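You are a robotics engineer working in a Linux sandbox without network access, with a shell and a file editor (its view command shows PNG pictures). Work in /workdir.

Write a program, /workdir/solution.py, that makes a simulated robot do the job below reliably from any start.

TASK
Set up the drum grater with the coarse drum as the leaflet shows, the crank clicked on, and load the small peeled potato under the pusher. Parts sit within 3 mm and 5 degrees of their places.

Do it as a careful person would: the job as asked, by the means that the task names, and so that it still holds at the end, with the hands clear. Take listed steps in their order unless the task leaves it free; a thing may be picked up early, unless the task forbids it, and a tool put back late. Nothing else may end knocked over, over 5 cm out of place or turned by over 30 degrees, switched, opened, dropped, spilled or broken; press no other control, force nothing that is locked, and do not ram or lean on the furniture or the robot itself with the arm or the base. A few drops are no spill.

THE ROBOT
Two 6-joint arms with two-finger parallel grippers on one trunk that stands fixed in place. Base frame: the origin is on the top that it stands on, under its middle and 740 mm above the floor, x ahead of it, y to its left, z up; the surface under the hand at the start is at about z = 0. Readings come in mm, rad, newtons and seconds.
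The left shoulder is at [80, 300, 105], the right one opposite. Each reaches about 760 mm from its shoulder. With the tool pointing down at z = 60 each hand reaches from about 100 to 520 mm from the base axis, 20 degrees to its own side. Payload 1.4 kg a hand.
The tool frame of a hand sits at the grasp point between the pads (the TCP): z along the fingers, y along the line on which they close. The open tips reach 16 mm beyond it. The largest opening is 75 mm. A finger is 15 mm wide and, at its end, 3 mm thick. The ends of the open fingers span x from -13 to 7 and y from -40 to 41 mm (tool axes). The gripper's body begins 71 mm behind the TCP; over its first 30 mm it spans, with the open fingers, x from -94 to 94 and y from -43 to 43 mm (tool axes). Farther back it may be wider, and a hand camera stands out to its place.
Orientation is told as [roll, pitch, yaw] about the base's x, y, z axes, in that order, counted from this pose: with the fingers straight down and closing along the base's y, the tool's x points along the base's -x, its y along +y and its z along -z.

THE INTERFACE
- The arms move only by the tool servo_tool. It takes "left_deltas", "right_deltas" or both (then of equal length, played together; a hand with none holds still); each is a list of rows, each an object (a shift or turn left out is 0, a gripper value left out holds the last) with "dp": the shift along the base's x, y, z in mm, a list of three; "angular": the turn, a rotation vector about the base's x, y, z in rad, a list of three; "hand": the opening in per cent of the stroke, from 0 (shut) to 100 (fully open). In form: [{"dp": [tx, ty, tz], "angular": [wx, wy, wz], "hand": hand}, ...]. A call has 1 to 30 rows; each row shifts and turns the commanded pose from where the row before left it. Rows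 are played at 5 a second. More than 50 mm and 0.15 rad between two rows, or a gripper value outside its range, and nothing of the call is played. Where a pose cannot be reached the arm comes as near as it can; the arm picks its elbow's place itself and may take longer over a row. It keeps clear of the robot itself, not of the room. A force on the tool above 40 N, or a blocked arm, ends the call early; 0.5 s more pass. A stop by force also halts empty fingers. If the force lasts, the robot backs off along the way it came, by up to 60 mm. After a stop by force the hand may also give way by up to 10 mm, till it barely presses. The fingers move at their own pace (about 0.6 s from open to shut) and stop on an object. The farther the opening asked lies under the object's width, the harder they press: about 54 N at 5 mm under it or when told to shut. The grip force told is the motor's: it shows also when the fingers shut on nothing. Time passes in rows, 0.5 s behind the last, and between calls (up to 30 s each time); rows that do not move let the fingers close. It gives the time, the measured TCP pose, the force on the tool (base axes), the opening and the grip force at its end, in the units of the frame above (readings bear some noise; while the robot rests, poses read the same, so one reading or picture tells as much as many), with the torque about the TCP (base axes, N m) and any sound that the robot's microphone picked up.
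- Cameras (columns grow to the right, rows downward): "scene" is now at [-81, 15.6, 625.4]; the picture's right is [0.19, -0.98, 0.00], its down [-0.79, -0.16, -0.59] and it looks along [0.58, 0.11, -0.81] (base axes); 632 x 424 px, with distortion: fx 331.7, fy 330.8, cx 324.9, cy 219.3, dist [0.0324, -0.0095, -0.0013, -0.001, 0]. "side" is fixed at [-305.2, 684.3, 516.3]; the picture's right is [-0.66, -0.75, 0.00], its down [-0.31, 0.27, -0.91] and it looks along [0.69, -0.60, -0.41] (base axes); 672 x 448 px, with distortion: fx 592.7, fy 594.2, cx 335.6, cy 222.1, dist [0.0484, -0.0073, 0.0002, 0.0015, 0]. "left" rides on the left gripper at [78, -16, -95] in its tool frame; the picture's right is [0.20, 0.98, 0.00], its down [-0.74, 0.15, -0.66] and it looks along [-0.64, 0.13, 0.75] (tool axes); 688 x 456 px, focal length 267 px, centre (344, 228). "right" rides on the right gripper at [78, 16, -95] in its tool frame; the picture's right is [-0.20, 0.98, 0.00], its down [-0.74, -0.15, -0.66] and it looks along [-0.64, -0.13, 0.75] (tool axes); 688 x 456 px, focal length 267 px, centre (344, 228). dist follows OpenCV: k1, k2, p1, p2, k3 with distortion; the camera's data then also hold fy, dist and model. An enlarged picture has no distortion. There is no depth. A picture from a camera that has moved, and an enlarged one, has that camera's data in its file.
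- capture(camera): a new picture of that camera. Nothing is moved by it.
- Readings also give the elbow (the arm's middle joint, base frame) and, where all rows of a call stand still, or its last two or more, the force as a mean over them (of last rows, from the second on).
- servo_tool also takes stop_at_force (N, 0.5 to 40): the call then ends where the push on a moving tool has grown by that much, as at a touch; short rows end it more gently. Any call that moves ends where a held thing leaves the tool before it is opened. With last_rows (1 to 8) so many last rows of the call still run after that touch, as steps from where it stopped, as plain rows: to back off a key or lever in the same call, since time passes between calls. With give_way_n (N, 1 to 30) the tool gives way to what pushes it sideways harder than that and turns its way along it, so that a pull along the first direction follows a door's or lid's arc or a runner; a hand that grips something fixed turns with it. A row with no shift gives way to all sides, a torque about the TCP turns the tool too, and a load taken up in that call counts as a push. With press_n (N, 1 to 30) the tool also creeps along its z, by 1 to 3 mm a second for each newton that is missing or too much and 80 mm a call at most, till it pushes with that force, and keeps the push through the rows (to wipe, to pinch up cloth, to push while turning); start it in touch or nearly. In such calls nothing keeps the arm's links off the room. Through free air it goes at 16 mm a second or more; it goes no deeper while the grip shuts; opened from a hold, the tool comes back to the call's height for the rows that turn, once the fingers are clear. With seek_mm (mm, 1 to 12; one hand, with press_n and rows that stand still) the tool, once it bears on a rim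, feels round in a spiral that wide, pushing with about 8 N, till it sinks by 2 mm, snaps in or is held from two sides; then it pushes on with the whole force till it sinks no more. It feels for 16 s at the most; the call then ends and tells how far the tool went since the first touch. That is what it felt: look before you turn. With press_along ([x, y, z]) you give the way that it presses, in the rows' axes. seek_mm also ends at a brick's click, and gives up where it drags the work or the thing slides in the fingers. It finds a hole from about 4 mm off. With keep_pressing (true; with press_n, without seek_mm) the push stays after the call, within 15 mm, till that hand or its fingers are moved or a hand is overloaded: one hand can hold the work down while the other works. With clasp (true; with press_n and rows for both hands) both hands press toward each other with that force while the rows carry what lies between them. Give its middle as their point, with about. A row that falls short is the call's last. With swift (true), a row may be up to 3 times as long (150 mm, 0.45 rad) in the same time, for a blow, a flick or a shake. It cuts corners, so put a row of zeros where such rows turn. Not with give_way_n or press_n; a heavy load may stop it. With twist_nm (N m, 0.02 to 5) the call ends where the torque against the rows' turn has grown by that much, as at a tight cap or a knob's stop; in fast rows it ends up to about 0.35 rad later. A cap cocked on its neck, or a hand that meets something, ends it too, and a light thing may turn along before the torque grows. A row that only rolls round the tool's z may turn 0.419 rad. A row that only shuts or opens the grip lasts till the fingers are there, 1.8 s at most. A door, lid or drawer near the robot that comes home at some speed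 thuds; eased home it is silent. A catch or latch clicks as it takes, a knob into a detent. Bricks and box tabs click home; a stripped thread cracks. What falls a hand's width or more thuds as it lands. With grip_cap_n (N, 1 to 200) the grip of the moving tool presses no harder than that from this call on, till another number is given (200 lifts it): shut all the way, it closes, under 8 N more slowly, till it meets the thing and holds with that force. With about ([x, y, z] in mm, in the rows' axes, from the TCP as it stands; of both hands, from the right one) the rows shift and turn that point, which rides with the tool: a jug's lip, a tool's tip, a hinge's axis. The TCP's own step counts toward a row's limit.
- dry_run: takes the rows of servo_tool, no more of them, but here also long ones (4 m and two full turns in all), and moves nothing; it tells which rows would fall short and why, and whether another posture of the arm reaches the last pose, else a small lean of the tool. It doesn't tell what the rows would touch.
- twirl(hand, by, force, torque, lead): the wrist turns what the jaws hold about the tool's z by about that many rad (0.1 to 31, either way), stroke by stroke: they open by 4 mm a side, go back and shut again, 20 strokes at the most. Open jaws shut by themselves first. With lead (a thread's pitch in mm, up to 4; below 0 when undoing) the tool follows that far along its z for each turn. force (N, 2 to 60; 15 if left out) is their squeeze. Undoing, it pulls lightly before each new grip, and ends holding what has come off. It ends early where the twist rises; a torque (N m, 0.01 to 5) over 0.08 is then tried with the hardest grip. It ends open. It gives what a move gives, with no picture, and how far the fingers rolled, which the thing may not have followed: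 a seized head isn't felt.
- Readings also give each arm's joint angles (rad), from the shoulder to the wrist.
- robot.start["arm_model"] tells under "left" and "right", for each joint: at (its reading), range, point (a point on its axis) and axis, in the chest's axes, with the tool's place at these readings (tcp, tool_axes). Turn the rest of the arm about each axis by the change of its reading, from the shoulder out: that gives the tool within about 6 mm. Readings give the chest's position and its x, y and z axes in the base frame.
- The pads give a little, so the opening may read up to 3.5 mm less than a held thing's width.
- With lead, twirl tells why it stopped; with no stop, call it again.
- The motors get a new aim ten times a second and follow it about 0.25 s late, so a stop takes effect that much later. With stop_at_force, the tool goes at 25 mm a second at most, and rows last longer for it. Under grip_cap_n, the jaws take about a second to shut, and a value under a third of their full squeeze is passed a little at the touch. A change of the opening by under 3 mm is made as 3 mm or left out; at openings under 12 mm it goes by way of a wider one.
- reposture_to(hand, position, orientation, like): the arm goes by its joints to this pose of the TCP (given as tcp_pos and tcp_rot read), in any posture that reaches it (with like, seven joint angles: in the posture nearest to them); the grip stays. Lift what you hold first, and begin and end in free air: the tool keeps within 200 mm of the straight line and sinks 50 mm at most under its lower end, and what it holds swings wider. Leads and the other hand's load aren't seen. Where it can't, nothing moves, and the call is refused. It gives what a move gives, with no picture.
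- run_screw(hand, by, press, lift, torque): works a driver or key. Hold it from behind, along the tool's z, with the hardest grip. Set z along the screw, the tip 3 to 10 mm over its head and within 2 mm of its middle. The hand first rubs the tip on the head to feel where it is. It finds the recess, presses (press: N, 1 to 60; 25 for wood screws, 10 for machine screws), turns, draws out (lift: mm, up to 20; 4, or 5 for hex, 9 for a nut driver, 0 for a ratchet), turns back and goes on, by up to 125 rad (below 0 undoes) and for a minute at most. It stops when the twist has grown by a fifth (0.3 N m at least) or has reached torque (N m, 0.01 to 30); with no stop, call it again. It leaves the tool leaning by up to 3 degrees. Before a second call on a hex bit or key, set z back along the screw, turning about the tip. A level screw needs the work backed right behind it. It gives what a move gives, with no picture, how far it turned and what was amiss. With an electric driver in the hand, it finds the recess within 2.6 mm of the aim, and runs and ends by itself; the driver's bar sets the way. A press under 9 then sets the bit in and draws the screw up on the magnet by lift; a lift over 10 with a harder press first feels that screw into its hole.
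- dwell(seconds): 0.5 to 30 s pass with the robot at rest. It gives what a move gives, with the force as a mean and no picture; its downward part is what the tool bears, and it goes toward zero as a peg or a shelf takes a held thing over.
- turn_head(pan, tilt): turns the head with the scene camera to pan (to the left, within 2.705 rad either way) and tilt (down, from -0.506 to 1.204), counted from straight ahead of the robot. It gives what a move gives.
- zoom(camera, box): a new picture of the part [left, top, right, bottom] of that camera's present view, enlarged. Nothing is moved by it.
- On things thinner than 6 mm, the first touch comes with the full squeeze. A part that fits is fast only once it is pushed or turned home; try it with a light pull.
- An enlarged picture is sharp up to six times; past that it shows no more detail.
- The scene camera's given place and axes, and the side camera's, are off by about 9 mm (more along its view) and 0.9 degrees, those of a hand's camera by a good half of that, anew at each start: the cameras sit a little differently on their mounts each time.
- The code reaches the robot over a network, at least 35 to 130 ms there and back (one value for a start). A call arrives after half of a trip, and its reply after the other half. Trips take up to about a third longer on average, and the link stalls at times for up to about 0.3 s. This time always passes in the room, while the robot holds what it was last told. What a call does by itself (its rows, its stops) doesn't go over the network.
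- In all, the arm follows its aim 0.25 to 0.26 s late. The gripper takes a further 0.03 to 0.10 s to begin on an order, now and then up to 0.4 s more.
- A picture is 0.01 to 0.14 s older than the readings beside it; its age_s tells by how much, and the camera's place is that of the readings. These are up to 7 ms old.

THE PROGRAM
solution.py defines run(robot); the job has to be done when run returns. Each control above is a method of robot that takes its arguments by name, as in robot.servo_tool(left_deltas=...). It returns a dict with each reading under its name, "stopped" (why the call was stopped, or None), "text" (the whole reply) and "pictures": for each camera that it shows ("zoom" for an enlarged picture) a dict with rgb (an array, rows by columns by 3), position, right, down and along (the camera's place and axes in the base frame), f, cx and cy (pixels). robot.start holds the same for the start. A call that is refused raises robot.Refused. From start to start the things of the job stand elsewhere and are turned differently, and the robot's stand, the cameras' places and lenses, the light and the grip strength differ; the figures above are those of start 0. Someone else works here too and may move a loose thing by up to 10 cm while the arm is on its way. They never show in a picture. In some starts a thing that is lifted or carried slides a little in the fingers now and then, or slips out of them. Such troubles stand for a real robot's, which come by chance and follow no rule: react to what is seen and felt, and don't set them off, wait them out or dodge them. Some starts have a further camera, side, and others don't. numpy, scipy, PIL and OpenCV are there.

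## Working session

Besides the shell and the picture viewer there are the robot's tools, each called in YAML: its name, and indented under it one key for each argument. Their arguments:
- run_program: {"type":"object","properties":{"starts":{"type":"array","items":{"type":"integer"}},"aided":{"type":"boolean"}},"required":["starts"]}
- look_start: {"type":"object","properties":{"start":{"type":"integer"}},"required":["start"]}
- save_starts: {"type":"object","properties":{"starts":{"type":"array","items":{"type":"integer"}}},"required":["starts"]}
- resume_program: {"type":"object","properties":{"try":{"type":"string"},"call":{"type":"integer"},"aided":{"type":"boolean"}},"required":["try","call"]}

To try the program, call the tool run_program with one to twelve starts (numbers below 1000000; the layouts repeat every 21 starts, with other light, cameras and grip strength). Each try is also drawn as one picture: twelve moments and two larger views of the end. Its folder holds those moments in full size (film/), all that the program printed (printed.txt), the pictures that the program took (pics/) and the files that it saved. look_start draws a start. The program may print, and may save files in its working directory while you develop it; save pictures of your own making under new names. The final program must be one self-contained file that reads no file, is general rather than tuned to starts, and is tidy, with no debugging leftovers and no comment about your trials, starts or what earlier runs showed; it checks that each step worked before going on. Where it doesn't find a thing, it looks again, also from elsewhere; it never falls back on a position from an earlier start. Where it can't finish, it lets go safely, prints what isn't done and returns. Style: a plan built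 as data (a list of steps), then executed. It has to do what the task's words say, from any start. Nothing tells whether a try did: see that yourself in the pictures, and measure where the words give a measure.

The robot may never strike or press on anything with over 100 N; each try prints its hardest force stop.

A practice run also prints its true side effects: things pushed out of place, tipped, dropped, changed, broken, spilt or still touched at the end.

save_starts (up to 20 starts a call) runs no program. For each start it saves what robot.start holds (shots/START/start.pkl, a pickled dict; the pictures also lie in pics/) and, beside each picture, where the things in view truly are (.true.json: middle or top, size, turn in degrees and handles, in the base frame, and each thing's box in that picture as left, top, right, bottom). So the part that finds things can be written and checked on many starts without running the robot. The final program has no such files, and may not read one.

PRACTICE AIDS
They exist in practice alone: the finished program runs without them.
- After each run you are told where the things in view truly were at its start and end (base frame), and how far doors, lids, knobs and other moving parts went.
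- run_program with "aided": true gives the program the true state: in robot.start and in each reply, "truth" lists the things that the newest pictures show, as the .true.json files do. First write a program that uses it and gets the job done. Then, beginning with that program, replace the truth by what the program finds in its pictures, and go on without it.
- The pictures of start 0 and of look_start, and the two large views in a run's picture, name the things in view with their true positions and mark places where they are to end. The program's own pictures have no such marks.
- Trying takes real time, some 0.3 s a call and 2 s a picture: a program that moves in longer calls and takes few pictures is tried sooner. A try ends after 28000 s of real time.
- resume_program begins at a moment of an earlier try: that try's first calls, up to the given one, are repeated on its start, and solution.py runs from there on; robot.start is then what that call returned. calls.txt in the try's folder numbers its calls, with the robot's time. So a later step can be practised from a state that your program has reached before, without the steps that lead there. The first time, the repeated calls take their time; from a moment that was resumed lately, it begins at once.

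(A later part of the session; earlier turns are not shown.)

View /workdir/view/a.jpg

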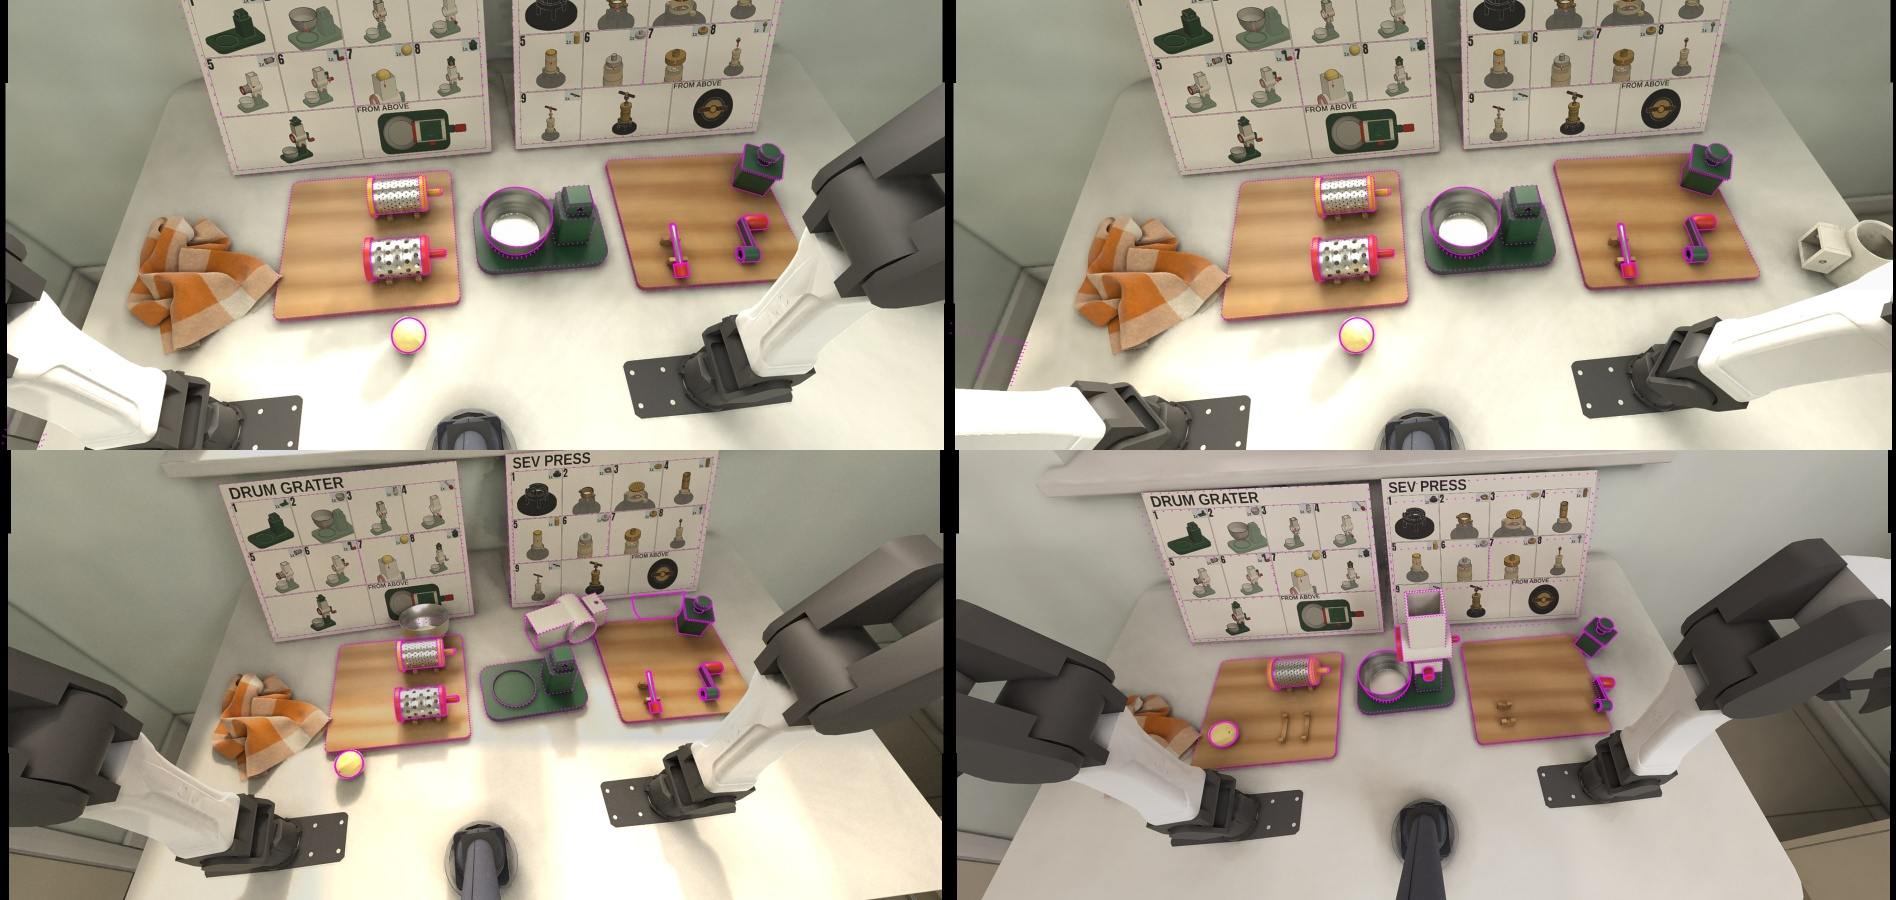

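```bash
cd /workdir; cat src/d_view.py; cd tools; grep -h "survey" ../runs/039_start1009/log.txt | cut -c1-40 | head -8; grep -h "survey" ../runs/039_start1010/log.txt | cut -c1-40 | tail -13 | head -5
```

```text
# ----------------------------------------------------------------------------
# Pictures, and fitting shapes to them
# ----------------------------------------------------------------------------

DIRECTIONS = 8


def ramp(value, low, high):
    return np.clip((value - low) / (high - low), 0, 1)


def camera_pose(picture):
    return frame(picture['position'], picture['along'], picture['down'])


def sample(image, points):
    points = points.astype(np.float32).reshape(len(points), -1, 2)
    return cv2.remap(image, points, None, cv2.INTER_LINEAR)


def in_strips(function, *images):
    """Works on pictures a few rows at a time, to spare memory; the function gives a list of layers."""
    strips = zip(*(np.array_split(image, 8) for image in images))
    return [np.vstack(layer) for layer in zip(*(function(*strip) for strip in strips))]


class View:
    """A picture without distortion, tied to the frame of its camera."""

    def __init__(self, camera, picture, white=None):
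        rgb = np.asarray(picture['rgb'])
        self.camera, self.f = camera, float(picture['f'])
        self.middle = np.array([picture['cx'], picture['cy']], float) - 0.5
        self.size = np.array(rgb.shape[1::-1])
        if 'dist' in picture:
            K = np.array([[self.f, 0, self.middle[0]], [0, self.f, self.middle[1]], [0, 0, 1]])
            lens = K * [[1, 1, 1], [1, picture['fy'] / self.f, 1], [1, 1, 1]]
            maps = cv2.initUndistortRectifyMap(lens, np.asarray(picture['dist'], float), None, K,
                                               tuple(self.size), cv2.CV_32FC1)
            rgb = cv2.remap(rgb, *maps, cv2.INTER_CUBIC, borderMode=cv2.BORDER_REPLICATE)
        self.rgb = rgb
        smooth = cv2.GaussianBlur(rgb.astype(np.float32), (0, 0), 0.7)
        self.white = self.find_white(smooth) if white is None else white
        self.colours = in_strips(lambda strip: self.classify(strip / self.white), smooth)
        level = 110 * np.log(smooth + 60)
        self.slopes = [cv2.Scharr(level, cv2.CV_32F, *d, scale=1 / 32) for d in ((1, 0), (0, 1))]
        self.maps = {}

    @staticmethod
    def find_white(rgb):
        """The colour cast, from the pale surfaces in the picture."""
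        flat = rgb[::4, ::4].reshape(-1, 3)
        top, low = flat.max(1), flat.min(1)
        pale = flat[(low > 0.7 * top) & (top > 90) & (top < 248)]
        cast = np.median(pale / pale.mean(1, keepdims=True), 0) if len(pale) > 200 else np.ones(3)
        return cast.astype(np.float32)

    @staticmethod
    def classify(rgb):
        """For each of COLOURS, how well each pixel matches it, from 0 to 1."""
        r, g, b = cv2.split(rgb + 6)
        top = np.maximum(np.maximum(r, g), b)
        tint = 1 - np.minimum(np.minimum(r, g), b) / top
        green = ramp(g / r, 1.06, 1.2) * ramp(g / b, 0.98, 1.08)
        red = ramp(r / g, 1.45, 1.9) * ramp(b / g, 0.66, 0.8)
        cream = ramp(tint, 0.36, 0.24) * ramp(top, 45, 75) * (1 - green)
        yellow = ramp(b / g, 0.5, 0.38) * ramp(g / r, 0.66, 0.74)
        black = ramp(top, 125, 90) * ramp(tint, 0.36, 0.24) * (1 - green)
        wood = ramp(r / g, 1.15, 1.25) * ramp(b / g, 0.88, 0.78) * (1 - yellow)
        potato = ramp(b / g, 0.86, 0.76) * ramp(g / r, 0.82, 0.88) * ramp(g / r, 1.12, 1.04) * (1 - yellow)
        return [green, red, cream, 1 - np.maximum(green, red), yellow, black, wood, potato]

    def pixels(self, local):
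        return self.middle + self.f * local[..., :2] / np.maximum(local[..., 2:], 1.0)

    def project(self, points):
        return self.pixels(apply(inv(self.camera.T), points))

    def inside(self, pixels, border=3):
        return ((pixels >= border) & (pixels < self.size - 1 - border)).all(-1)

    def rays(self, pixels):
        local = np.concatenate([(pixels - self.middle) / self.f, np.ones(pixels.shape[:-1] + (1,))], -1)
        return local @ self.camera.T[:3, :3].T

    def on_level(self, pixels, z):
        """Where the rays through these pixels come down to the height z."""
        eye, rays = self.camera.T[:3, 3], self.rays(np.asarray(pixels, float))
        return eye + rays * (z - eye[2]) / np.minimum(rays[..., 2:], -1e-3)

    @staticmethod
    def sharpness(gx, gy, nx, ny):
        """The picture's slope across a line, less its slope along the line."""
        across = np.sqrt(((gx * nx + gy * ny) ** 2).sum(-1))
        return across, np.maximum(across - 1.5 * np.sqrt(((gy * nx - gx * ny) ** 2).sum(-1)), 0)

    def search_maps(self, shrink):
        """Maps of edges by direction, then of colours, at a smaller size."""
        if shrink not in self.maps:
            size = tuple(-(-self.size // shrink))
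            maps = []
            for a in np.arange(DIRECTIONS) * math.pi / DIRECTIONS:
                edge, = in_strips(lambda *g: self.sharpness(*g, math.cos(a), math.sin(a))[1:], *self.slopes)
                edge = cv2.dilate(edge * edge / (edge * edge + 9), np.ones((shrink | 1,) * 2, np.uint8))
                edge = cv2.resize(edge, size, interpolation=cv2.INTER_AREA)
                maps.append(cv2.GaussianBlur(edge, (0, 0), 0.7) - 0.5 * cv2.GaussianBlur(edge, (0, 0), 4))
            self.maps[shrink] = maps + [cv2.resize(c, size, interpolation=cv2.INTER_AREA) if shrink > 1 else c
                                        for c in self.colours]
        return self.maps[shrink]


class Trace:
    """The points on a thing's lines that a view should show."""

    def __init__(self, view, thing, others=(), count=400, border=3):
        shape, T = thing.shape, thing.T
        eye = view.camera.T[:3, 3]
        own_eye = apply(inv(T), eye)
        edge, t, outline = shape.lines(own_eye, count)
        own = shape.on_edges(edge, t)
        to_camera = inv(view.camera.T) @ T
        local = apply(to_camera, own)
        keep = np.flatnonzero((local[:, 2] > 15) & view.inside(view.pixels(local), border))
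        keep = keep[~shape.hides(own_eye, own[keep])]
        self.unhidden = len(keep)
        keep = keep[~hidden_by([o for o in others if o is not thing], eye, apply(T, own[keep]))]
        self.view, self.thing, self.share = view, thing, len(keep) / count
        self.edge, self.t, self.outline, self.own = edge[keep], t[keep], outline[keep], own[keep]
        self.colour = shape.colours[self.edge]
        a, b, n1, n2 = shape.edges[self.edge].transpose(1, 0, 2)
        local = local[keep]
        self.pixels = view.pixels(local)
        along = unit(view.pixels(local + 0.1 * unit(b - a) @ to_camera[:3, :3].T) - self.pixels)
        outward = view.pixels(local + 0.1 * (n1 + n2) @ to_camera[:3, :3].T) - self.pixels
        normal = along[:, ::-1] * [1, -1]
        self.normal = normal * np.where((normal * outward).sum(1) < 0, -1, 1)[:, None]
        self.scale = view.f / local[:, 2]

    def __len__(self):
        return len(self.edge)

    def colour_at(self, pixels):
        out = np.zeros(pixels.shape[:-1], np.float32)
        for c in np.unique(self.colour):
            mine = self.colour == c
            out[mine] = sample(self.view.colours[c], pixels[mine]).reshape(out[mine].shape)
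        return out

    def find_edges(self, reach, most=4):
        """Looks along the normals for edges: their offsets, and how good they are."""
        steps = np.arange(-reach - 1, reach + 2)
        line = self.pixels[:, None] + steps[:, None] * self.normal[:, None]
        aside = self.normal[:, None, ::-1] * [1.5, -1.5]
        gx, gy = (sum(sample(s, line + k * aside) for k in (-1, 0, 1)) / 3 for s in self.view.slopes)
        slope, clean = self.view.sharpness(gx, gy, self.normal[:, :1, None], self.normal[:, 1:, None])
        inner = self.colour_at(line - 2.2 * self.normal[:, None])
        outer = self.colour_at(line + 2.2 * self.normal[:, None])
        match = np.where(self.outline[:, None], inner, np.maximum(inner, outer))
        good = clean ** 2 / (clean ** 2 + 4) * (0.25 + 0.75 * match)
        before, here, after = slope[:, :-2], slope[:, 1:-1], slope[:, 2:]
        good = np.where((here > before) & (here >= after), good[:, 1:-1], 0)
        place = steps[1:-1] + 0.5 * (after - before) / np.maximum(2 * here - before - after, 1e-6)
        best = np.argsort(-good, 1)[:, :most]
        self.good = np.take_along_axis(good, best, 1)
        self.offsets = np.where(self.good > 0, np.take_along_axis(place, best, 1), 1e3)

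    def weigh(self, moved, spread):
        """For points moved along their normals: how far off their edges lie, and how surely."""
        miss = self.offsets - moved[..., None]
        w = self.good * np.exp(-0.5 * (miss / spread) ** 2)
        total = w.sum(-1)
        return (w * miss).sum(-1) / (total + 1e-9), total / (total + 0.15)
  [25 14s 76r] survey 1 missing [] bas[2
  [89 122s 195r] survey 8 missing [] bas
  [127 169s 253r] survey 13 missing [] b
  [179 229s 333r] survey 22 missing [] b
  [228 284s 433r] survey 28 missing [] b
  [248 328s 512r] survey 30 missing [] b
  [269 371s 570r] survey 32 missing ['ho
  [283 398s 609r] survey 33 missing [] f
  [712 970s 1319r] survey 82 missing [] 
  [763 1063s 1463r] survey 88 missing []
  [928 1296s 1905r] survey 109 missing [
  [975 1351s 1976r] survey 114 missing [
  [1046 1451s 2132r] survey 122 missing 
```

```bash
cd /workdir; ls; ls src; wc -l src/*.py; ls tools; ls tries 2>/dev/null | tail -20
```

```text
__pycache__
pics
runs
shots
solution.py
src
start0
tools
view
a_geom.py
b_shape.py
c_parts.py
d_view.py
dev_basic.py
dev_d2.py
dev_d3.py
dev_drop.py
dev_e1.py
dev_e10.py
dev_e11.py
dev_e12.py
dev_e13.py
dev_e2.py
dev_e3.py
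dev_e4.py
dev_e5.py
dev_e6.py
dev_e7.py
dev_e8.py
dev_e9.py
dev_log.py
dev_r1.py
dev_r2.py
dev_run.py
dev_truth.py
e_fit.py
f_space.py
g_arm.py
h_sight.py
i_grasp.py
j_job.py
k_plan.py
kin0.py
   172 src/a_geom.py
   206 src/b_shape.py
   251 src/c_parts.py
   172 src/d_view.py
    66 src/dev_basic.py
    50 src/dev_d2.py
    38 src/dev_d3.py
    26 src/dev_drop.py
    16 src/dev_e1.py
    27 src/dev_e10.py
    22 src/dev_e11.py
    25 src/dev_e12.py
    13 src/dev_e13.py
    24 src/dev_e2.py
    54 src/dev_e3.py
    35 src/dev_e4.py
    37 src/dev_e5.py
    24 src/dev_e6.py
    30 src/dev_e7.py
    27 src/dev_e8.py
    35 src/dev_e9.py
   106 src/dev_log.py
    11 src/dev_r1.py
    24 src/dev_r2.py
     7 src/dev_run.py
    18 src/dev_truth.py
   204 src/e_fit.py
   104 src/f_space.py
   296 src/g_arm.py
   470 src/h_sight.py
   286 src/i_grasp.py
   621 src/j_job.py
    42 src/k_plan.py
    23 src/kin0.py
  3562 total
b.sh
ba.py
build.py
crop.py
data.py
dims.py
ed.py
final.py
fing.json
fing.py
fing_new.json
full.sh
kerr.py
l.sh
lib.py
log.sh
mont.py
par.json
par_new.json
rl.py
rl2.py
rl3.py
rl4.py
show.py
ss.py
stats.py
t1.py
t10.py
t11.py
t12.py
t13.py
t14.py
t15.py
t16.py
t17.py
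t18.py
t19.py
t2.py
t20.py
t21.py
t22.py
t23.py
t24.py
t25.py
t26.py
t27.py
t28.py
t29.py
t3.py
t30.py
t31.py
t32.py
t33.py
t34.py
t35.py
t36.py
t37.py
t38.py
t39.py
t4.py
t40.py
t41.py
t42.py
t43.py
t44.py
t45.py
t5.py
t6.py
t7.py
t8.py
t9.py
tips.py
tri.py
v1.py
```

```bash
cd /workdir; cat src/h_sight.py
```

```text
# ----------------------------------------------------------------------------
# Finding things and keeping track of them
# ----------------------------------------------------------------------------

HEAD_AIM = {'pan': -0.1, 'tilt': 0.95}
CELL = 100.0
CELLS = [at(x, y) for x in np.arange(50, 651, CELL) for y in np.arange(-600, 601, CELL)]
SPOTS = np.array([[at(x, y, 15) for y in range(-600, 601, 30)] for x in range(40, 521, 30)])
FLAT = ('board', 'leaflet', 'base')
TOPS = {'board': 10.0, 'base': 14.5}
PARTS = ('fine drum', 'housing', 'bowl', 'drum', 'pusher', 'potato', 'crank', 'pin')
LYING = slack((3.5, 3.5, 1.8), 3)    # of a part that the head alone has seen
# Turns after which a part looks much the same, and how far apart lines have to lie to tell (mm).
LOOK_ALIKE = {'housing': (turn(math.pi * Z), 2.2), 'pusher': (turn(math.pi / 2 * Z), 1.3)}
# A thing's telling colour, the least of it that shows (square mm), and the least support for a find.
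SIGNS = {'board': ('wood', 9000, 0.3), 'leaflet': ('black', 300, 0.3), 'base': ('green', 4500, 0.4),
         'drum': ('red', 300, 0.4), 'fine drum': ('yellow', 300, 0.4), 'pusher': ('green', 1200, 0.4),
         'potato': ('potato', 300, 0.4), 'crank': ('green', 250, 0.4), 'pin': ('red', 80, 0.4),
         'housing': ('cream', 3000, 0.35), 'bowl': ('steel', 3000, 0.4)}


def root_of(covariance):
    values, vectors = np.linalg.eigh(covariance)
    return vectors * np.sqrt(np.where(values > 1e-10, values, 0))


def widened(S, more):
    return root_of(S @ S.T + more @ more.T)


def loosened(thing, more, about=None):
    """A thing's slack and more, with turns about a point of its parent's frame; turns that don't show are left out."""
    more = more.copy()
    if about is not None:
        more[:3] += np.cross(more[3:].T, thing.local[:3, 3] - about).T
    S = widened(thing.slack, more)
    if thing.name in ROUND:
        axis = thing.local[:3, :3] @ ROUND[thing.name]
        S[3:] -= (np.eye(3) if thing.name == 'potato' else np.outer(axis, axis)) @ S[3:]
    return S


def loosen(thing, more, about=None):
    thing.slack = loosened(thing, more, about)


def reseat(thing, memory=0.0, along=0.5):
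    """Draws what is believed of a seated part back into its seat's play, keeping a share of the rest."""
    seat, T = SEATS[thing.name], in_line(thing)
    if thing.name == 'bowl':
        thing.local, thing.slack = pose(at(*thing.local[:2, 3], seat.local[2, 3])), level_slack(1.5, 0)
        return
    thing.local, thing.slack = nudged(T, memory * step_to(T, thing.local)), memory * thing.slack
    way, fresh = np.abs(seat.way), math.sqrt(1 - memory ** 2)
    swing = way * along * (thing.name == 'crank')
    loosen(thing, slack(along * way + fresh * seat.play * (1 - way), fresh * 1.2 + swing))


def age(thing, along=0.5):
    """Lets a thing have shifted a little since it was last seen."""
    if on_seat(thing):
        reseat(thing, 0.5, along)
    else:
        loosen(thing, level_slack(0.7, 0.4) if thing.name in FLAT else slack((0.5, 0.5, 0.3), 0.5))


def astray(thing):
    """The slack for a thing that is not just where it was: slid in the fingers, along its seat, or on the table."""
    if on_seat(thing):
        return loosened(thing, slack(1.5 + 5 * np.abs(SEATS[thing.name].way), 4))
    if thing.parent:
        return loosened(thing, slack((8, 2, 8), (5, 14, 5)), at())
    return loosened(thing, level_slack(10, 7) if thing.name in FLAT else slack((11, 11, 2), (4, 4, 13)))


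def stitch(whole, tiles, size):
    """One picture, size times as large, from enlarged tiles of different brightness."""
    wanted = cv2.resize(whole.rgb, None, fx=size, fy=size).astype(np.float32)
    total, weight = np.zeros_like(wanted), np.full(wanted.shape[:2], 1e-6, np.float32)
    middle = size * (whole.middle + 0.5)
    for tile in tiles:
        k, rgb = size * whole.f / tile['f'], np.asarray(tile['rgb'], np.float32)
        M = np.column_stack([k * np.eye(2), middle - 0.5 - k * (np.array([tile['cx'], tile['cy']]) - 0.5)])
        fade = np.minimum(cv2.distanceTransform(np.pad(np.ones(rgb.shape[:2], np.uint8), 1), cv2.DIST_C, 3), 40)
        fade = cv2.warpAffine(fade[1:-1, 1:-1] - 1, M, weight.shape[::-1])
        rgb = cv2.warpAffine(rgb, M, weight.shape[::-1])
        a, b = wanted[fade > 0][::37, 1], rgb[fade > 0][::37, 1]
        plain = (np.maximum(a, b) < 240) & (np.minimum(a, b) > 30)
        total += rgb * fade[..., None] * (np.median(a[plain] / b[plain]) if plain.any() else 1)
        weight += fade
    rgb = np.clip(total / weight[..., None], 0, 255).astype(np.uint8)
    return {'rgb': rgb, 'f': size * whole.f, 'cx': middle[0], 'cy': middle[1]}


class Sight:
    """What is known of where things are, and the looks that keep it true."""

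    def __init__(self, body):
        self.body, self.robot, self.arms = body, body.robot, list(body.arms.values())
        self.things, self.whole, self.view, self.cradles, self.refuted = [], {}, None, {}, []
        self.unseen = np.ones(SPOTS.shape[:2])
        self.body.note(self.robot.turn_head(**HEAD_AIM))
        self.head = Frame('scene', camera_pose(self.robot.capture(camera='scene')['pictures']['scene']))
        self.head.slack = slack(9, 0.9)
        self.plates = [Frame(side + ' plate', pose(column(side) * [1, 1, 0]), SHAPES['plate']) for side in SIDE]
        for arm in self.arms:
            self.whole[arm.camera] = View(arm.camera, self.robot.capture(camera=arm.side)['pictures'][arm.side])
            arm.camera.slack = slack((5.5, 3, 5.5), 0.35)

    def get(self, name):
        return next((thing for thing in self.things if thing.name == name), None)

    def __getitem__(self, name):
        if not self.get(name):
            raise Trouble('the %s is not to be seen' % name)
        return self.get(name)

    def scenery(self):
        return [*self.things, *self.plates, *(f for arm in self.arms for f in (arm.hand, arm.links))]

    def level(self, spot):
        """The height of the table, board or base under a spot."""
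        return max([TOPS[t.name] for t in self.things
                    if t.name in TOPS and t.shape.height_over(apply(inv(t.T), [at(*spot[:2], 5)]))[0] < 0], default=0.0)

    def note_cradle(self, thing):
        """A part that lies as it was laid out has its cradle under it."""
        rise = thing.T[2, 0]
        is_laid_out = 0.2 < rise < 0.5 or thing.name == 'drum' and rise < 0.1
        if thing.name in CRADLES and self.level(thing.centre) and is_laid_out:
            self.cradles[thing.name] = Frame('cradle', pose(thing.T[:3, 3] * (1, 1, 0), rot(yaw_of(thing.T) * Z)),
                                             CRADLES[thing.name])

    def panorama(self, camera, size):
        """All that a camera sees, size times as sharp."""
        whole = self.whole[camera] = View(camera, self.robot.capture(camera=camera.name)['pictures'][camera.name])
        tile = whole.size // size + (10, 7)
        corners = [(whole.size - tile) * (i, j) // (size - 1) for j in range(size) for i in range(size)]
        tiles = [self.robot.zoom(camera=camera.name, box=[*c.tolist(), *(c + tile).tolist()]) for c in corners]
        return View(camera, stitch(whole, [t['pictures']['zoom'] for t in tiles], size), whole.white)

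    def coverage(self, camera, T, screens):
        """How well a camera at this pose sees the table round each of SPOTS, from 0 to 1."""
        whole, local = self.whole[camera], apply(inv(T), SPOTS)
        shown = (local[..., 2] > 15) & whole.inside(whole.pixels(local))
        shown[shown] = ~hidden_by(screens, T[:3, 3], SPOTS[shown])
        return cv2.blur(shown.astype(np.float32), (3, 3)) ** 3

    def guesses(self, thing, view, ups, unclaimed):
        """The poses in which a thing's lines best match the view where enough of its colour is, the best first."""
        shape, area, sums, found = thing.shape, SIGNS[thing.name][1], cv2.integral(unclaimed), []
        carried = [t for t in self.things if thing in t.lineage()]
        for cell in (c for c in CELLS if thing.name == 'leaflet' or c[0] < 600):
            spot = cell if thing.name in FLAT else cell + self.level(cell) * Z
            middle = spot + shape.half.min() * Z
            scale = view.f / np.linalg.norm(middle - view.camera.T[:3, 3])
            pixel, reach = view.project(middle), (shape.radius + 0.4 * CELL) * scale
            (x0, y0), (x1, y1) = np.clip([pixel - reach, pixel + reach], 0, view.size).astype(int)
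            if sums[y1, x1] - sums[y0, x1] - sums[y1, x0] + sums[y0, x0] < area * scale ** 2:
                continue
            shrink = int(np.clip(shape.radius * scale / 16, 2, 6))
            maps = view.search_maps(shrink)
            corners = view.project(middle + 0.55 * CELL * np.array([X + Y, X - Y]))
            reach = np.ceil(np.abs(corners - pixel).max(0) / shrink).astype(int)
            for up in ups:
                for yaw in self.headings(thing, up):
                    thing.local = resting(shape, up, spot, yaw)
                    trace = Trace(view, thing, carried, 110)
                    if len(trace) > 20:
                        index, layers, offsets, weights = template(trace, shrink)
                        score = match_template(maps, layers, (trace.pixels[index] + offsets + 0.5) / shrink - 0.5,
                                               weights, -reach, 2 * reach + 1)
                        best = np.unravel_index(score.argmax(), score.shape)
                        there = pixel + shrink * (best[::-1] - reach)
                        rise = 0 if thing.name in FLAT else self.level(view.on_level(there, middle[2])) - spot[2]
                        place = view.on_level(there, middle[2] + rise)
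                        found.append((score[best], shifted(thing.local, place - middle)))
        return [T for _, T in sorted(found, key=lambda item: -item[0])]

    @staticmethod
    def headings(thing, up):
        if thing.name == 'leaflet':
            return np.arange(-12, 13, 4) * DEG
        if thing.name == 'board':
            return np.arange(0, 180, 6) * DEG
        if thing.name == 'potato' or abs(up @ ROUND.get(thing.name, at())) > 0.9:
            return [0.0]
        return np.arange(0, 360, 8 if thing.name == 'base' else 12) * DEG

    @staticmethod
    def claimed(view, things, sought):
        """Where these things may show the colour of the one sought; a tall one may cover a leaflet's foot."""
        mask, colour = np.zeros(view.size[::-1], np.uint8), SIGNS[sought][0]
        for thing in things:
            foot = at(43, 0, 85) * (thing.name == 'leaflet' and sought in ('pusher', 'drum'))
            for solid in thing.shape.solids if colour != 'cream' else ():
                corners = solid.corners + (solid.corners[:, 2:] < 50) * foot
                if COLOURS[solid.colour] == colour or thing.name == 'leaflet':
                    cv2.fillConvexPoly(mask, cv2.convexHull(view.project(apply(thing.T, corners)).astype(np.int32)), 1)
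        return mask

    def spill(self, thing, view, unclaimed):
        """How much of a thing's telling colour shows close round it, for the area that it covers."""
        if thing.name in (*FLAT, 'housing', 'bowl'):
            return 0.0
        own = self.claimed(view, [thing], thing.name)
        scale = view.f / np.linalg.norm(thing.centre - view.camera.T[:3, 3])
        inner, outer = (cv2.dilate(own, np.ones((2 * int(mm * scale) + 3,) * 2, np.uint8)) for mm in (1.5, 20))
        return min(float(unclaimed[outer > inner].sum()) / max(np.count_nonzero(own), 1), 0.25)

    def overlap(self, thing, among=None):
        """How deep a thing lies in the others."""
        points = apply(thing.T, np.vstack([thing.shape.skin(20), *(s.centre for s in thing.shape.solids)]))
        others = [o for o in [*(among or self.scenery()), TRUNK] if o is not thing and o.name != 'board']
        if thing.name in FLAT:
            return max([2 * thing.shape.half[1] - 30 - np.linalg.norm(o.centre - thing.centre)
                        for o in self.things if o.name == thing.name], default=0)
        return -min(o.shape.height_over(apply(inv(o.T), points)).min() for o in others)

    def refute(self, thing, T):
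        """Gives up a pose of a loose part; it is taken again only where it shows plainly."""
        self.refuted.append((thing.name, T))
        self.forget(thing)

    def is_refuted(self, thing):
        return any(name == thing.name and gap(T, U)[0] < 12 and gap(T, U)[1] < 0.3
                   for name, U in self.refuted for T in variants(name, thing.T))

    def finds(self, thing, view, ups, is_leaning, unclaimed):
        """A few poses in which a thing shows in the view with these directions up: their worth, support and pose."""
        is_flat, tilt, tried = thing.name in FLAT, 10 if is_leaning else 6, []
        for T in self.guesses(thing, view, ups, unclaimed):
            thing.local = T
            if any(gap(T, U)[0] < 15 and gap(T, U)[1] < 0.35 for U in tried) or self.overlap(thing) > 14:
                continue
            tried.append(T)
            play = level_slack(10, 5) if is_flat else slack((6, 6, 2), (tilt, tilt, 7))
            fit = Fit({thing: play, self.head: self.head.slack * is_flat}, self.scenery())
            if fit.lock(view, thing, SIGNS[thing.name][2]) and self.overlap(thing) < 8:
                trace = Trace(view, thing, self.scenery())
                support = fit.support[view, thing] * min(1, 0.2 + len(trace) / trace.unhidden)
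                worth = support - 0.12 * self.is_refuted(thing)
                if is_leaning:
                    worth -= 0.05 if self.overlap(thing, [*self.things, *self.cradles.values()]) > -10 else 0.22
                if worth > SIGNS[thing.name][2]:
                    yield worth - self.spill(thing, view, unclaimed), support, thing.local
            fit.set(0 * fit.u)
            if len(tried) == 8:
                break

    def search(self, thing, view):
        """Looks all over the view for a thing, in its usual poses first, and adds it to those known."""
        (colour, _, needed), before, found = SIGNS[thing.name], thing.local, []
        unclaimed = view.colours[COLOURS.index(colour)] * (1 - self.claimed(view, self.things, thing.name))
        for ups, is_leaning in [*((ups, False) for ups in RESTS[thing.name]), (leanings(thing.name), True)]:
            if all(worth < needed + 0.2 for worth, *_ in found):
                found += self.finds(thing, view, ups, is_leaning, unclaimed)
        _, thing.support, thing.local = max(found, key=lambda find: find[0], default=(0, thing.support, before))
        if found:
            thing.slack = level_slack(12, 2) if thing.name in FLAT else LYING
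            self.things.append(thing)
            self.turns_out_otherwise(thing, [view])
        return bool(found)

    def keep(self, fit):
        """Stores what a fit has told of each frame."""
        covariance = np.linalg.inv(fit.information)
        for f, (_, S, part) in fit.free.items():
            f.slack = root_of(S @ covariance[part, part] @ S.T)
        for arm in self.arms:
            if arm.hand in fit.free:
                _, S, part = fit.free[arm.hand]
                arm.learn(S, fit.u[part], covariance[part, part])

    def calibrate(self, view):
        """Finds where the head's camera truly sits, from the arms' plates and the flat things."""
        flat = [t for t in self.things if t.name in FLAT]
        fit = Fit({self.head: self.head.slack, **{t: t.slack for t in flat},
                   **{p: level_slack(0.5, 0.2) for p in self.plates}}, self.scenery())
        for thing in flat + self.plates:
            fit.lock(view, thing, 0.25)
        fit.finish()
        self.keep(fit)

    def survey(self):
        """Finds again, in a new panorama from the head, all that has been lost or moved."""
        self.view = None
        view = self.view = self.panorama(self.head, 3)
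        for thing in sorted(self.things, key=lambda t: len(t.lineage())):
            if thing in self.things and thing.name != 'leaflet' and not self.confirm(thing, view):
                if thing.name not in FLAT:
                    self.forget(thing)
                else:
                    self.things.remove(thing)
                    if not self.search(thing, view):
                        self.things.append(thing)
        for name in FLAT + PARTS:
            if name == PARTS[0] and np.abs(self.head.slack).max() > 5:
                self.calibrate(view)
            for _ in range(sum(t.name == name for t in self.things), 1 + (name in FLAT[:2])):
                if not self.is_seated(name, view) and not self.search(Frame(name, shape=SHAPES[name]), view):
                    break
        for thing in self.things:
            if thing.name in PARTS and not thing.parent:
                self.ground(thing)
        view.maps.clear()
        unseen = 1 - 0.85 * self.coverage(self.head, self.head.T, self.scenery())
        self.unseen = np.minimum(self.unseen, unseen) if self.missing() else np.ones_like(unseen)

    def missing(self):
        return [name for name in ('base', *SEATS) if not self.get(name)]

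    def seek(self, camera):
        """Looks for the missing parts in all that a hand's camera sees."""
        view = self.panorama(camera, 2)
        known = [t for t in self.things if t.name not in ROUGHNESS]
        fit, _ = match([{f: f.slack for f in (camera.parent, *known)}], self.scenery(), [view], [], known)
        self.keep(fit)
        LOG.append(' '.join('%s%d' % (t.name[:3], 100 * s) for (_, t), s in fit.support.items()))  # DEV
        for name in self.missing():
            self.search(Frame(name, shape=SHAPES[name]), view)
        self.unseen *= 1 - 0.85 * self.coverage(camera, camera.T, self.scenery())

    def ground(self, thing):
        """Moves a loose part along the head's line of sight, on which it is least well known, till it rests."""
        points, sight = apply(thing.T, thing.shape.corners), self.head.T[:3, 3] - thing.centre
        height = min(points[:, 2].min(), *(t.shape.height_over(apply(inv(t.T), points)).min()
                                           for t in self.things if t.name in TOPS))
        thing.local = shifted(thing.local, -np.clip(height, -5, 4) * sight / sight[2])

    def confirm(self, thing, view):
        """Whether a thing is about where it is taken to be, or too much hidden to tell."""
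        trace = Trace(view, thing, self.scenery())
        if on_seat(thing) and thing.name == 'potato':
            return not self.is_on('pusher') or self.holds_pusher_up()
        if len(trace) < 0.4 * trace.unhidden and not on_seat(thing) or any(arm.held is thing for arm in self.arms):
            return True
        before, is_loose = thing.T, not on_seat(thing) and thing.name not in FLAT
        if on_seat(thing):
            age(thing, 1.5)
        elif not is_loose:
            loosen(thing, level_slack(2, 1.5))
        fit = Fit({thing: slack((3, 3, 0.5), (1, 1, 3)) if is_loose else thing.slack}, self.scenery())
        fit.lock(view, thing, SIGNS[thing.name][2] if on_seat(thing) else max(0.3, 0.78 * thing.support))
        if not is_loose:
            self.keep(fit)
        elif gap(before, thing.T)[0] < 3:
            thing.local = before
        else:
            thing.slack = LYING
        LOG.append('%s%d' % (thing.name[:3], 100 * fit.support.get((view, thing), 0)))  # DEV
        return bool(fit.pairs)

    def is_seated(self, name, view):
        """Whether a lost part is on its way into its seat; if so, it is known again."""
        seat = SEATS.get(name)
        parent = seat and self.get(seat.on)
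        if not parent or parent.name != 'base' and not on_seat(parent):
            return False
        thing, finds = Frame(name, seat.local, SHAPES[name], parent), []
        if name == 'potato':
            finds = [(1, thing.local, thing.slack)] * (self.holds_pusher_up() or self.shows_potato(view))
        else:
            turns = [turn(a * DEG * X) for a in range(-48, 97, 16)] if name == 'crank' else [np.eye(4)]
            for short, T in itertools.product(np.arange(-16 * (name == 'pusher'), seat.touch - 3, 12), turns):
                thing.local, thing.slack = shifted(seat.local @ T, -short * seat.way), np.zeros((6, 6))
                reseat(thing, 0, 5)
                fit = Fit({thing: thing.slack}, self.scenery())
                if fit.lock(view, thing, SIGNS[name][2]):
                    self.keep(fit)
                    finds.append((fit.support[view, thing], thing.local, thing.slack))
        if finds:
            _, thing.local, thing.slack = max(finds, key=lambda find: find[0])
            self.things.append(thing)
            LOG.append('seated %s %.2f' % (name, _))  # DEV
        return bool(finds)

    def is_on(self, name):
        return bool(self.get(name)) and on_seat(self[name])

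    def holds_pusher_up(self):
        return self.is_on('pusher') and bool(miss(self['pusher'])[0] > -10)

    def shows_potato(self, view):
        """Whether a hand's view down the hopper shows the potato, which is darker and more yellow in there."""
        pixels = view.project(apply(self['housing'].T, np.vstack([circle(at(z=124), r) for r in (4, 8, 12)])))
        share = np.max([sample(view.colours[COLOURS.index(c)], pixels) for c in ('potato', 'yellow', 'wood')], 0).mean()
        LOG.append('hopper %.2f' % share)  # DEV
        return view.camera is not self.head and bool(share > 0.4)

    def forget(self, thing):
        self.things = [t for t in self.things if thing not in t.lineage()]

    def is_bare(self, spot, radius):
        """Whether the last panorama shows nothing but table or board round a spot."""
        pixels = self.view.project(np.vstack([circle(spot, r, Z, 90) for r in np.arange(4, radius, 2.0)]))
        slope = np.hypot(*(sample(s, pixels) for s in self.view.slopes)).max(-1)
        return self.view.inside(pixels).all() and (slope > 6).mean() < 0.004

    def close_up(self, camera, things):
        """An enlarged picture of as much of the things as a camera sees, or None."""
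        whole, margin = self.whole[camera], 9 if camera is self.head else 28
        pixels = np.vstack([Trace(whole, thing, self.scenery(), 120).pixels for thing in things])
        if len(pixels) < 16:
            return None
        low, high = pixels.min(0) - margin, pixels.max(0) + margin
        size = np.clip(((high - low) / whole.size).max(), 1 / 6, 1) * whole.size
        corner = np.clip((low + high - size) / 2, 0, whole.size - size)
        box = np.concatenate([corner, corner + size]).astype(int).tolist()
        return View(camera, self.robot.zoom(camera=camera.name, box=box)['pictures']['zoom'], whole.white)

    def look(self, things, cameras, around=(), wide=False):
        """Takes pictures of things and mends all poses by them; things around them help where they show.

        A thing has to be found by one camera at least, and a single one by the last, unless it is hidden from that.
        """
        views = [self.close_up(c, [*things, *around] if wide and c is not self.head else things) for c in cameras]
        views = [view for view in views if view]
        frames = dict.fromkeys(f for thing in [*things, *around, *cameras] for f in thing.lineage())
        for f in frames:
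            if f.shape in SHAPES.values():
                age(f)
        slacks, before = {f: f.slack for f in frames}, {thing: thing.T for thing in things}
        wider = {**slacks, **{f: astray(f) for f in (*things, *(t.lineage()[-1] for t in things if on_seat(t)))}}
        wider.update({arm.hand: widened(arm.hand.slack, slack(5, 1)) for arm in self.arms if arm.hand in frames})
        fit, wanted = match([slacks, wider], self.scenery(), views, things, around)
        self.keep(fit)
        for view, thing in wanted:
            is_needed = view.camera is cameras[-1] and len(things) == 1
            if not any(t is thing and (v is view or not is_needed) for v, t in fit.pairs):
                if thing.name in PARTS and not thing.parent:
                    self.refute(thing, before[thing])
                raise Trouble('the %s is not where it was' % thing.name)
        for thing in things:
            if not on_seat(thing) and self.turns_out_otherwise(thing, [view for view, t in fit.pairs if t is thing]):
                raise Trouble('the %s is turned otherwise than it seemed' % thing.name)

    def calibrate_hands(self):
        """Finds where the hands' cameras truly sit, from the fingers at a few openings."""
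        fits = {arm: Fit({arm.camera: arm.camera.slack}, []) for arm in self.arms}
        for opening in (STROKE, 40, 12):
            self.body.fingers(self.arms, opening)
            for arm, fit in fits.items():
                fingers = Frame('fingers', shape=Shape(*finger_solids(round(arm.opening, 1))), parent=arm.hand)
                fit.lock(self.close_up(arm.camera, [fingers]), fingers)
        for fit in fits.values():
            fit.finish()
            self.keep(fit)

    def turns_out_otherwise(self, thing, views):
        """Whether the lines that tell a thing from its look-alike pose speak for that pose; if so, it is turned."""
        if thing.name not in LOOK_ALIKE or not views:
            return False
        (change, apart), start, poses, traces, shown = LOOK_ALIKE[thing.name], thing.local, [], [], [0, 0]
        for thing.local in (start, start @ change):
            trial = Fit({thing: slack(2, 1.5)}, self.scenery())
            trial.polish([(view, thing) for view in views], trial.u, trial.information, (3, 1.6, 1))
            poses.append(thing.local)
            traces.append([Trace(view, thing, self.scenery(), 600) for view in views])
        for k in (0, 1):
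            for own, other in zip(traces[k], traces[1 - k]):
                if len(own) and len(other):
                    own.find_edges(4)
                    near = np.exp(-0.5 * (own.offsets / np.maximum(1.2, 0.4 * own.scale)[:, None]) ** 2)
                    telling = cdist(own.pixels, other.pixels).min(1) > np.maximum(3, apart * own.scale)
                    shown[k] += (own.good * near).max(1)[telling].sum()
        is_better = shown[1] > 1.4 * shown[0] + 6
        LOG.append('alike %d:%d' % tuple(shown))  # DEV
        thing.local = poses[1] if is_better else start
        return is_better
```

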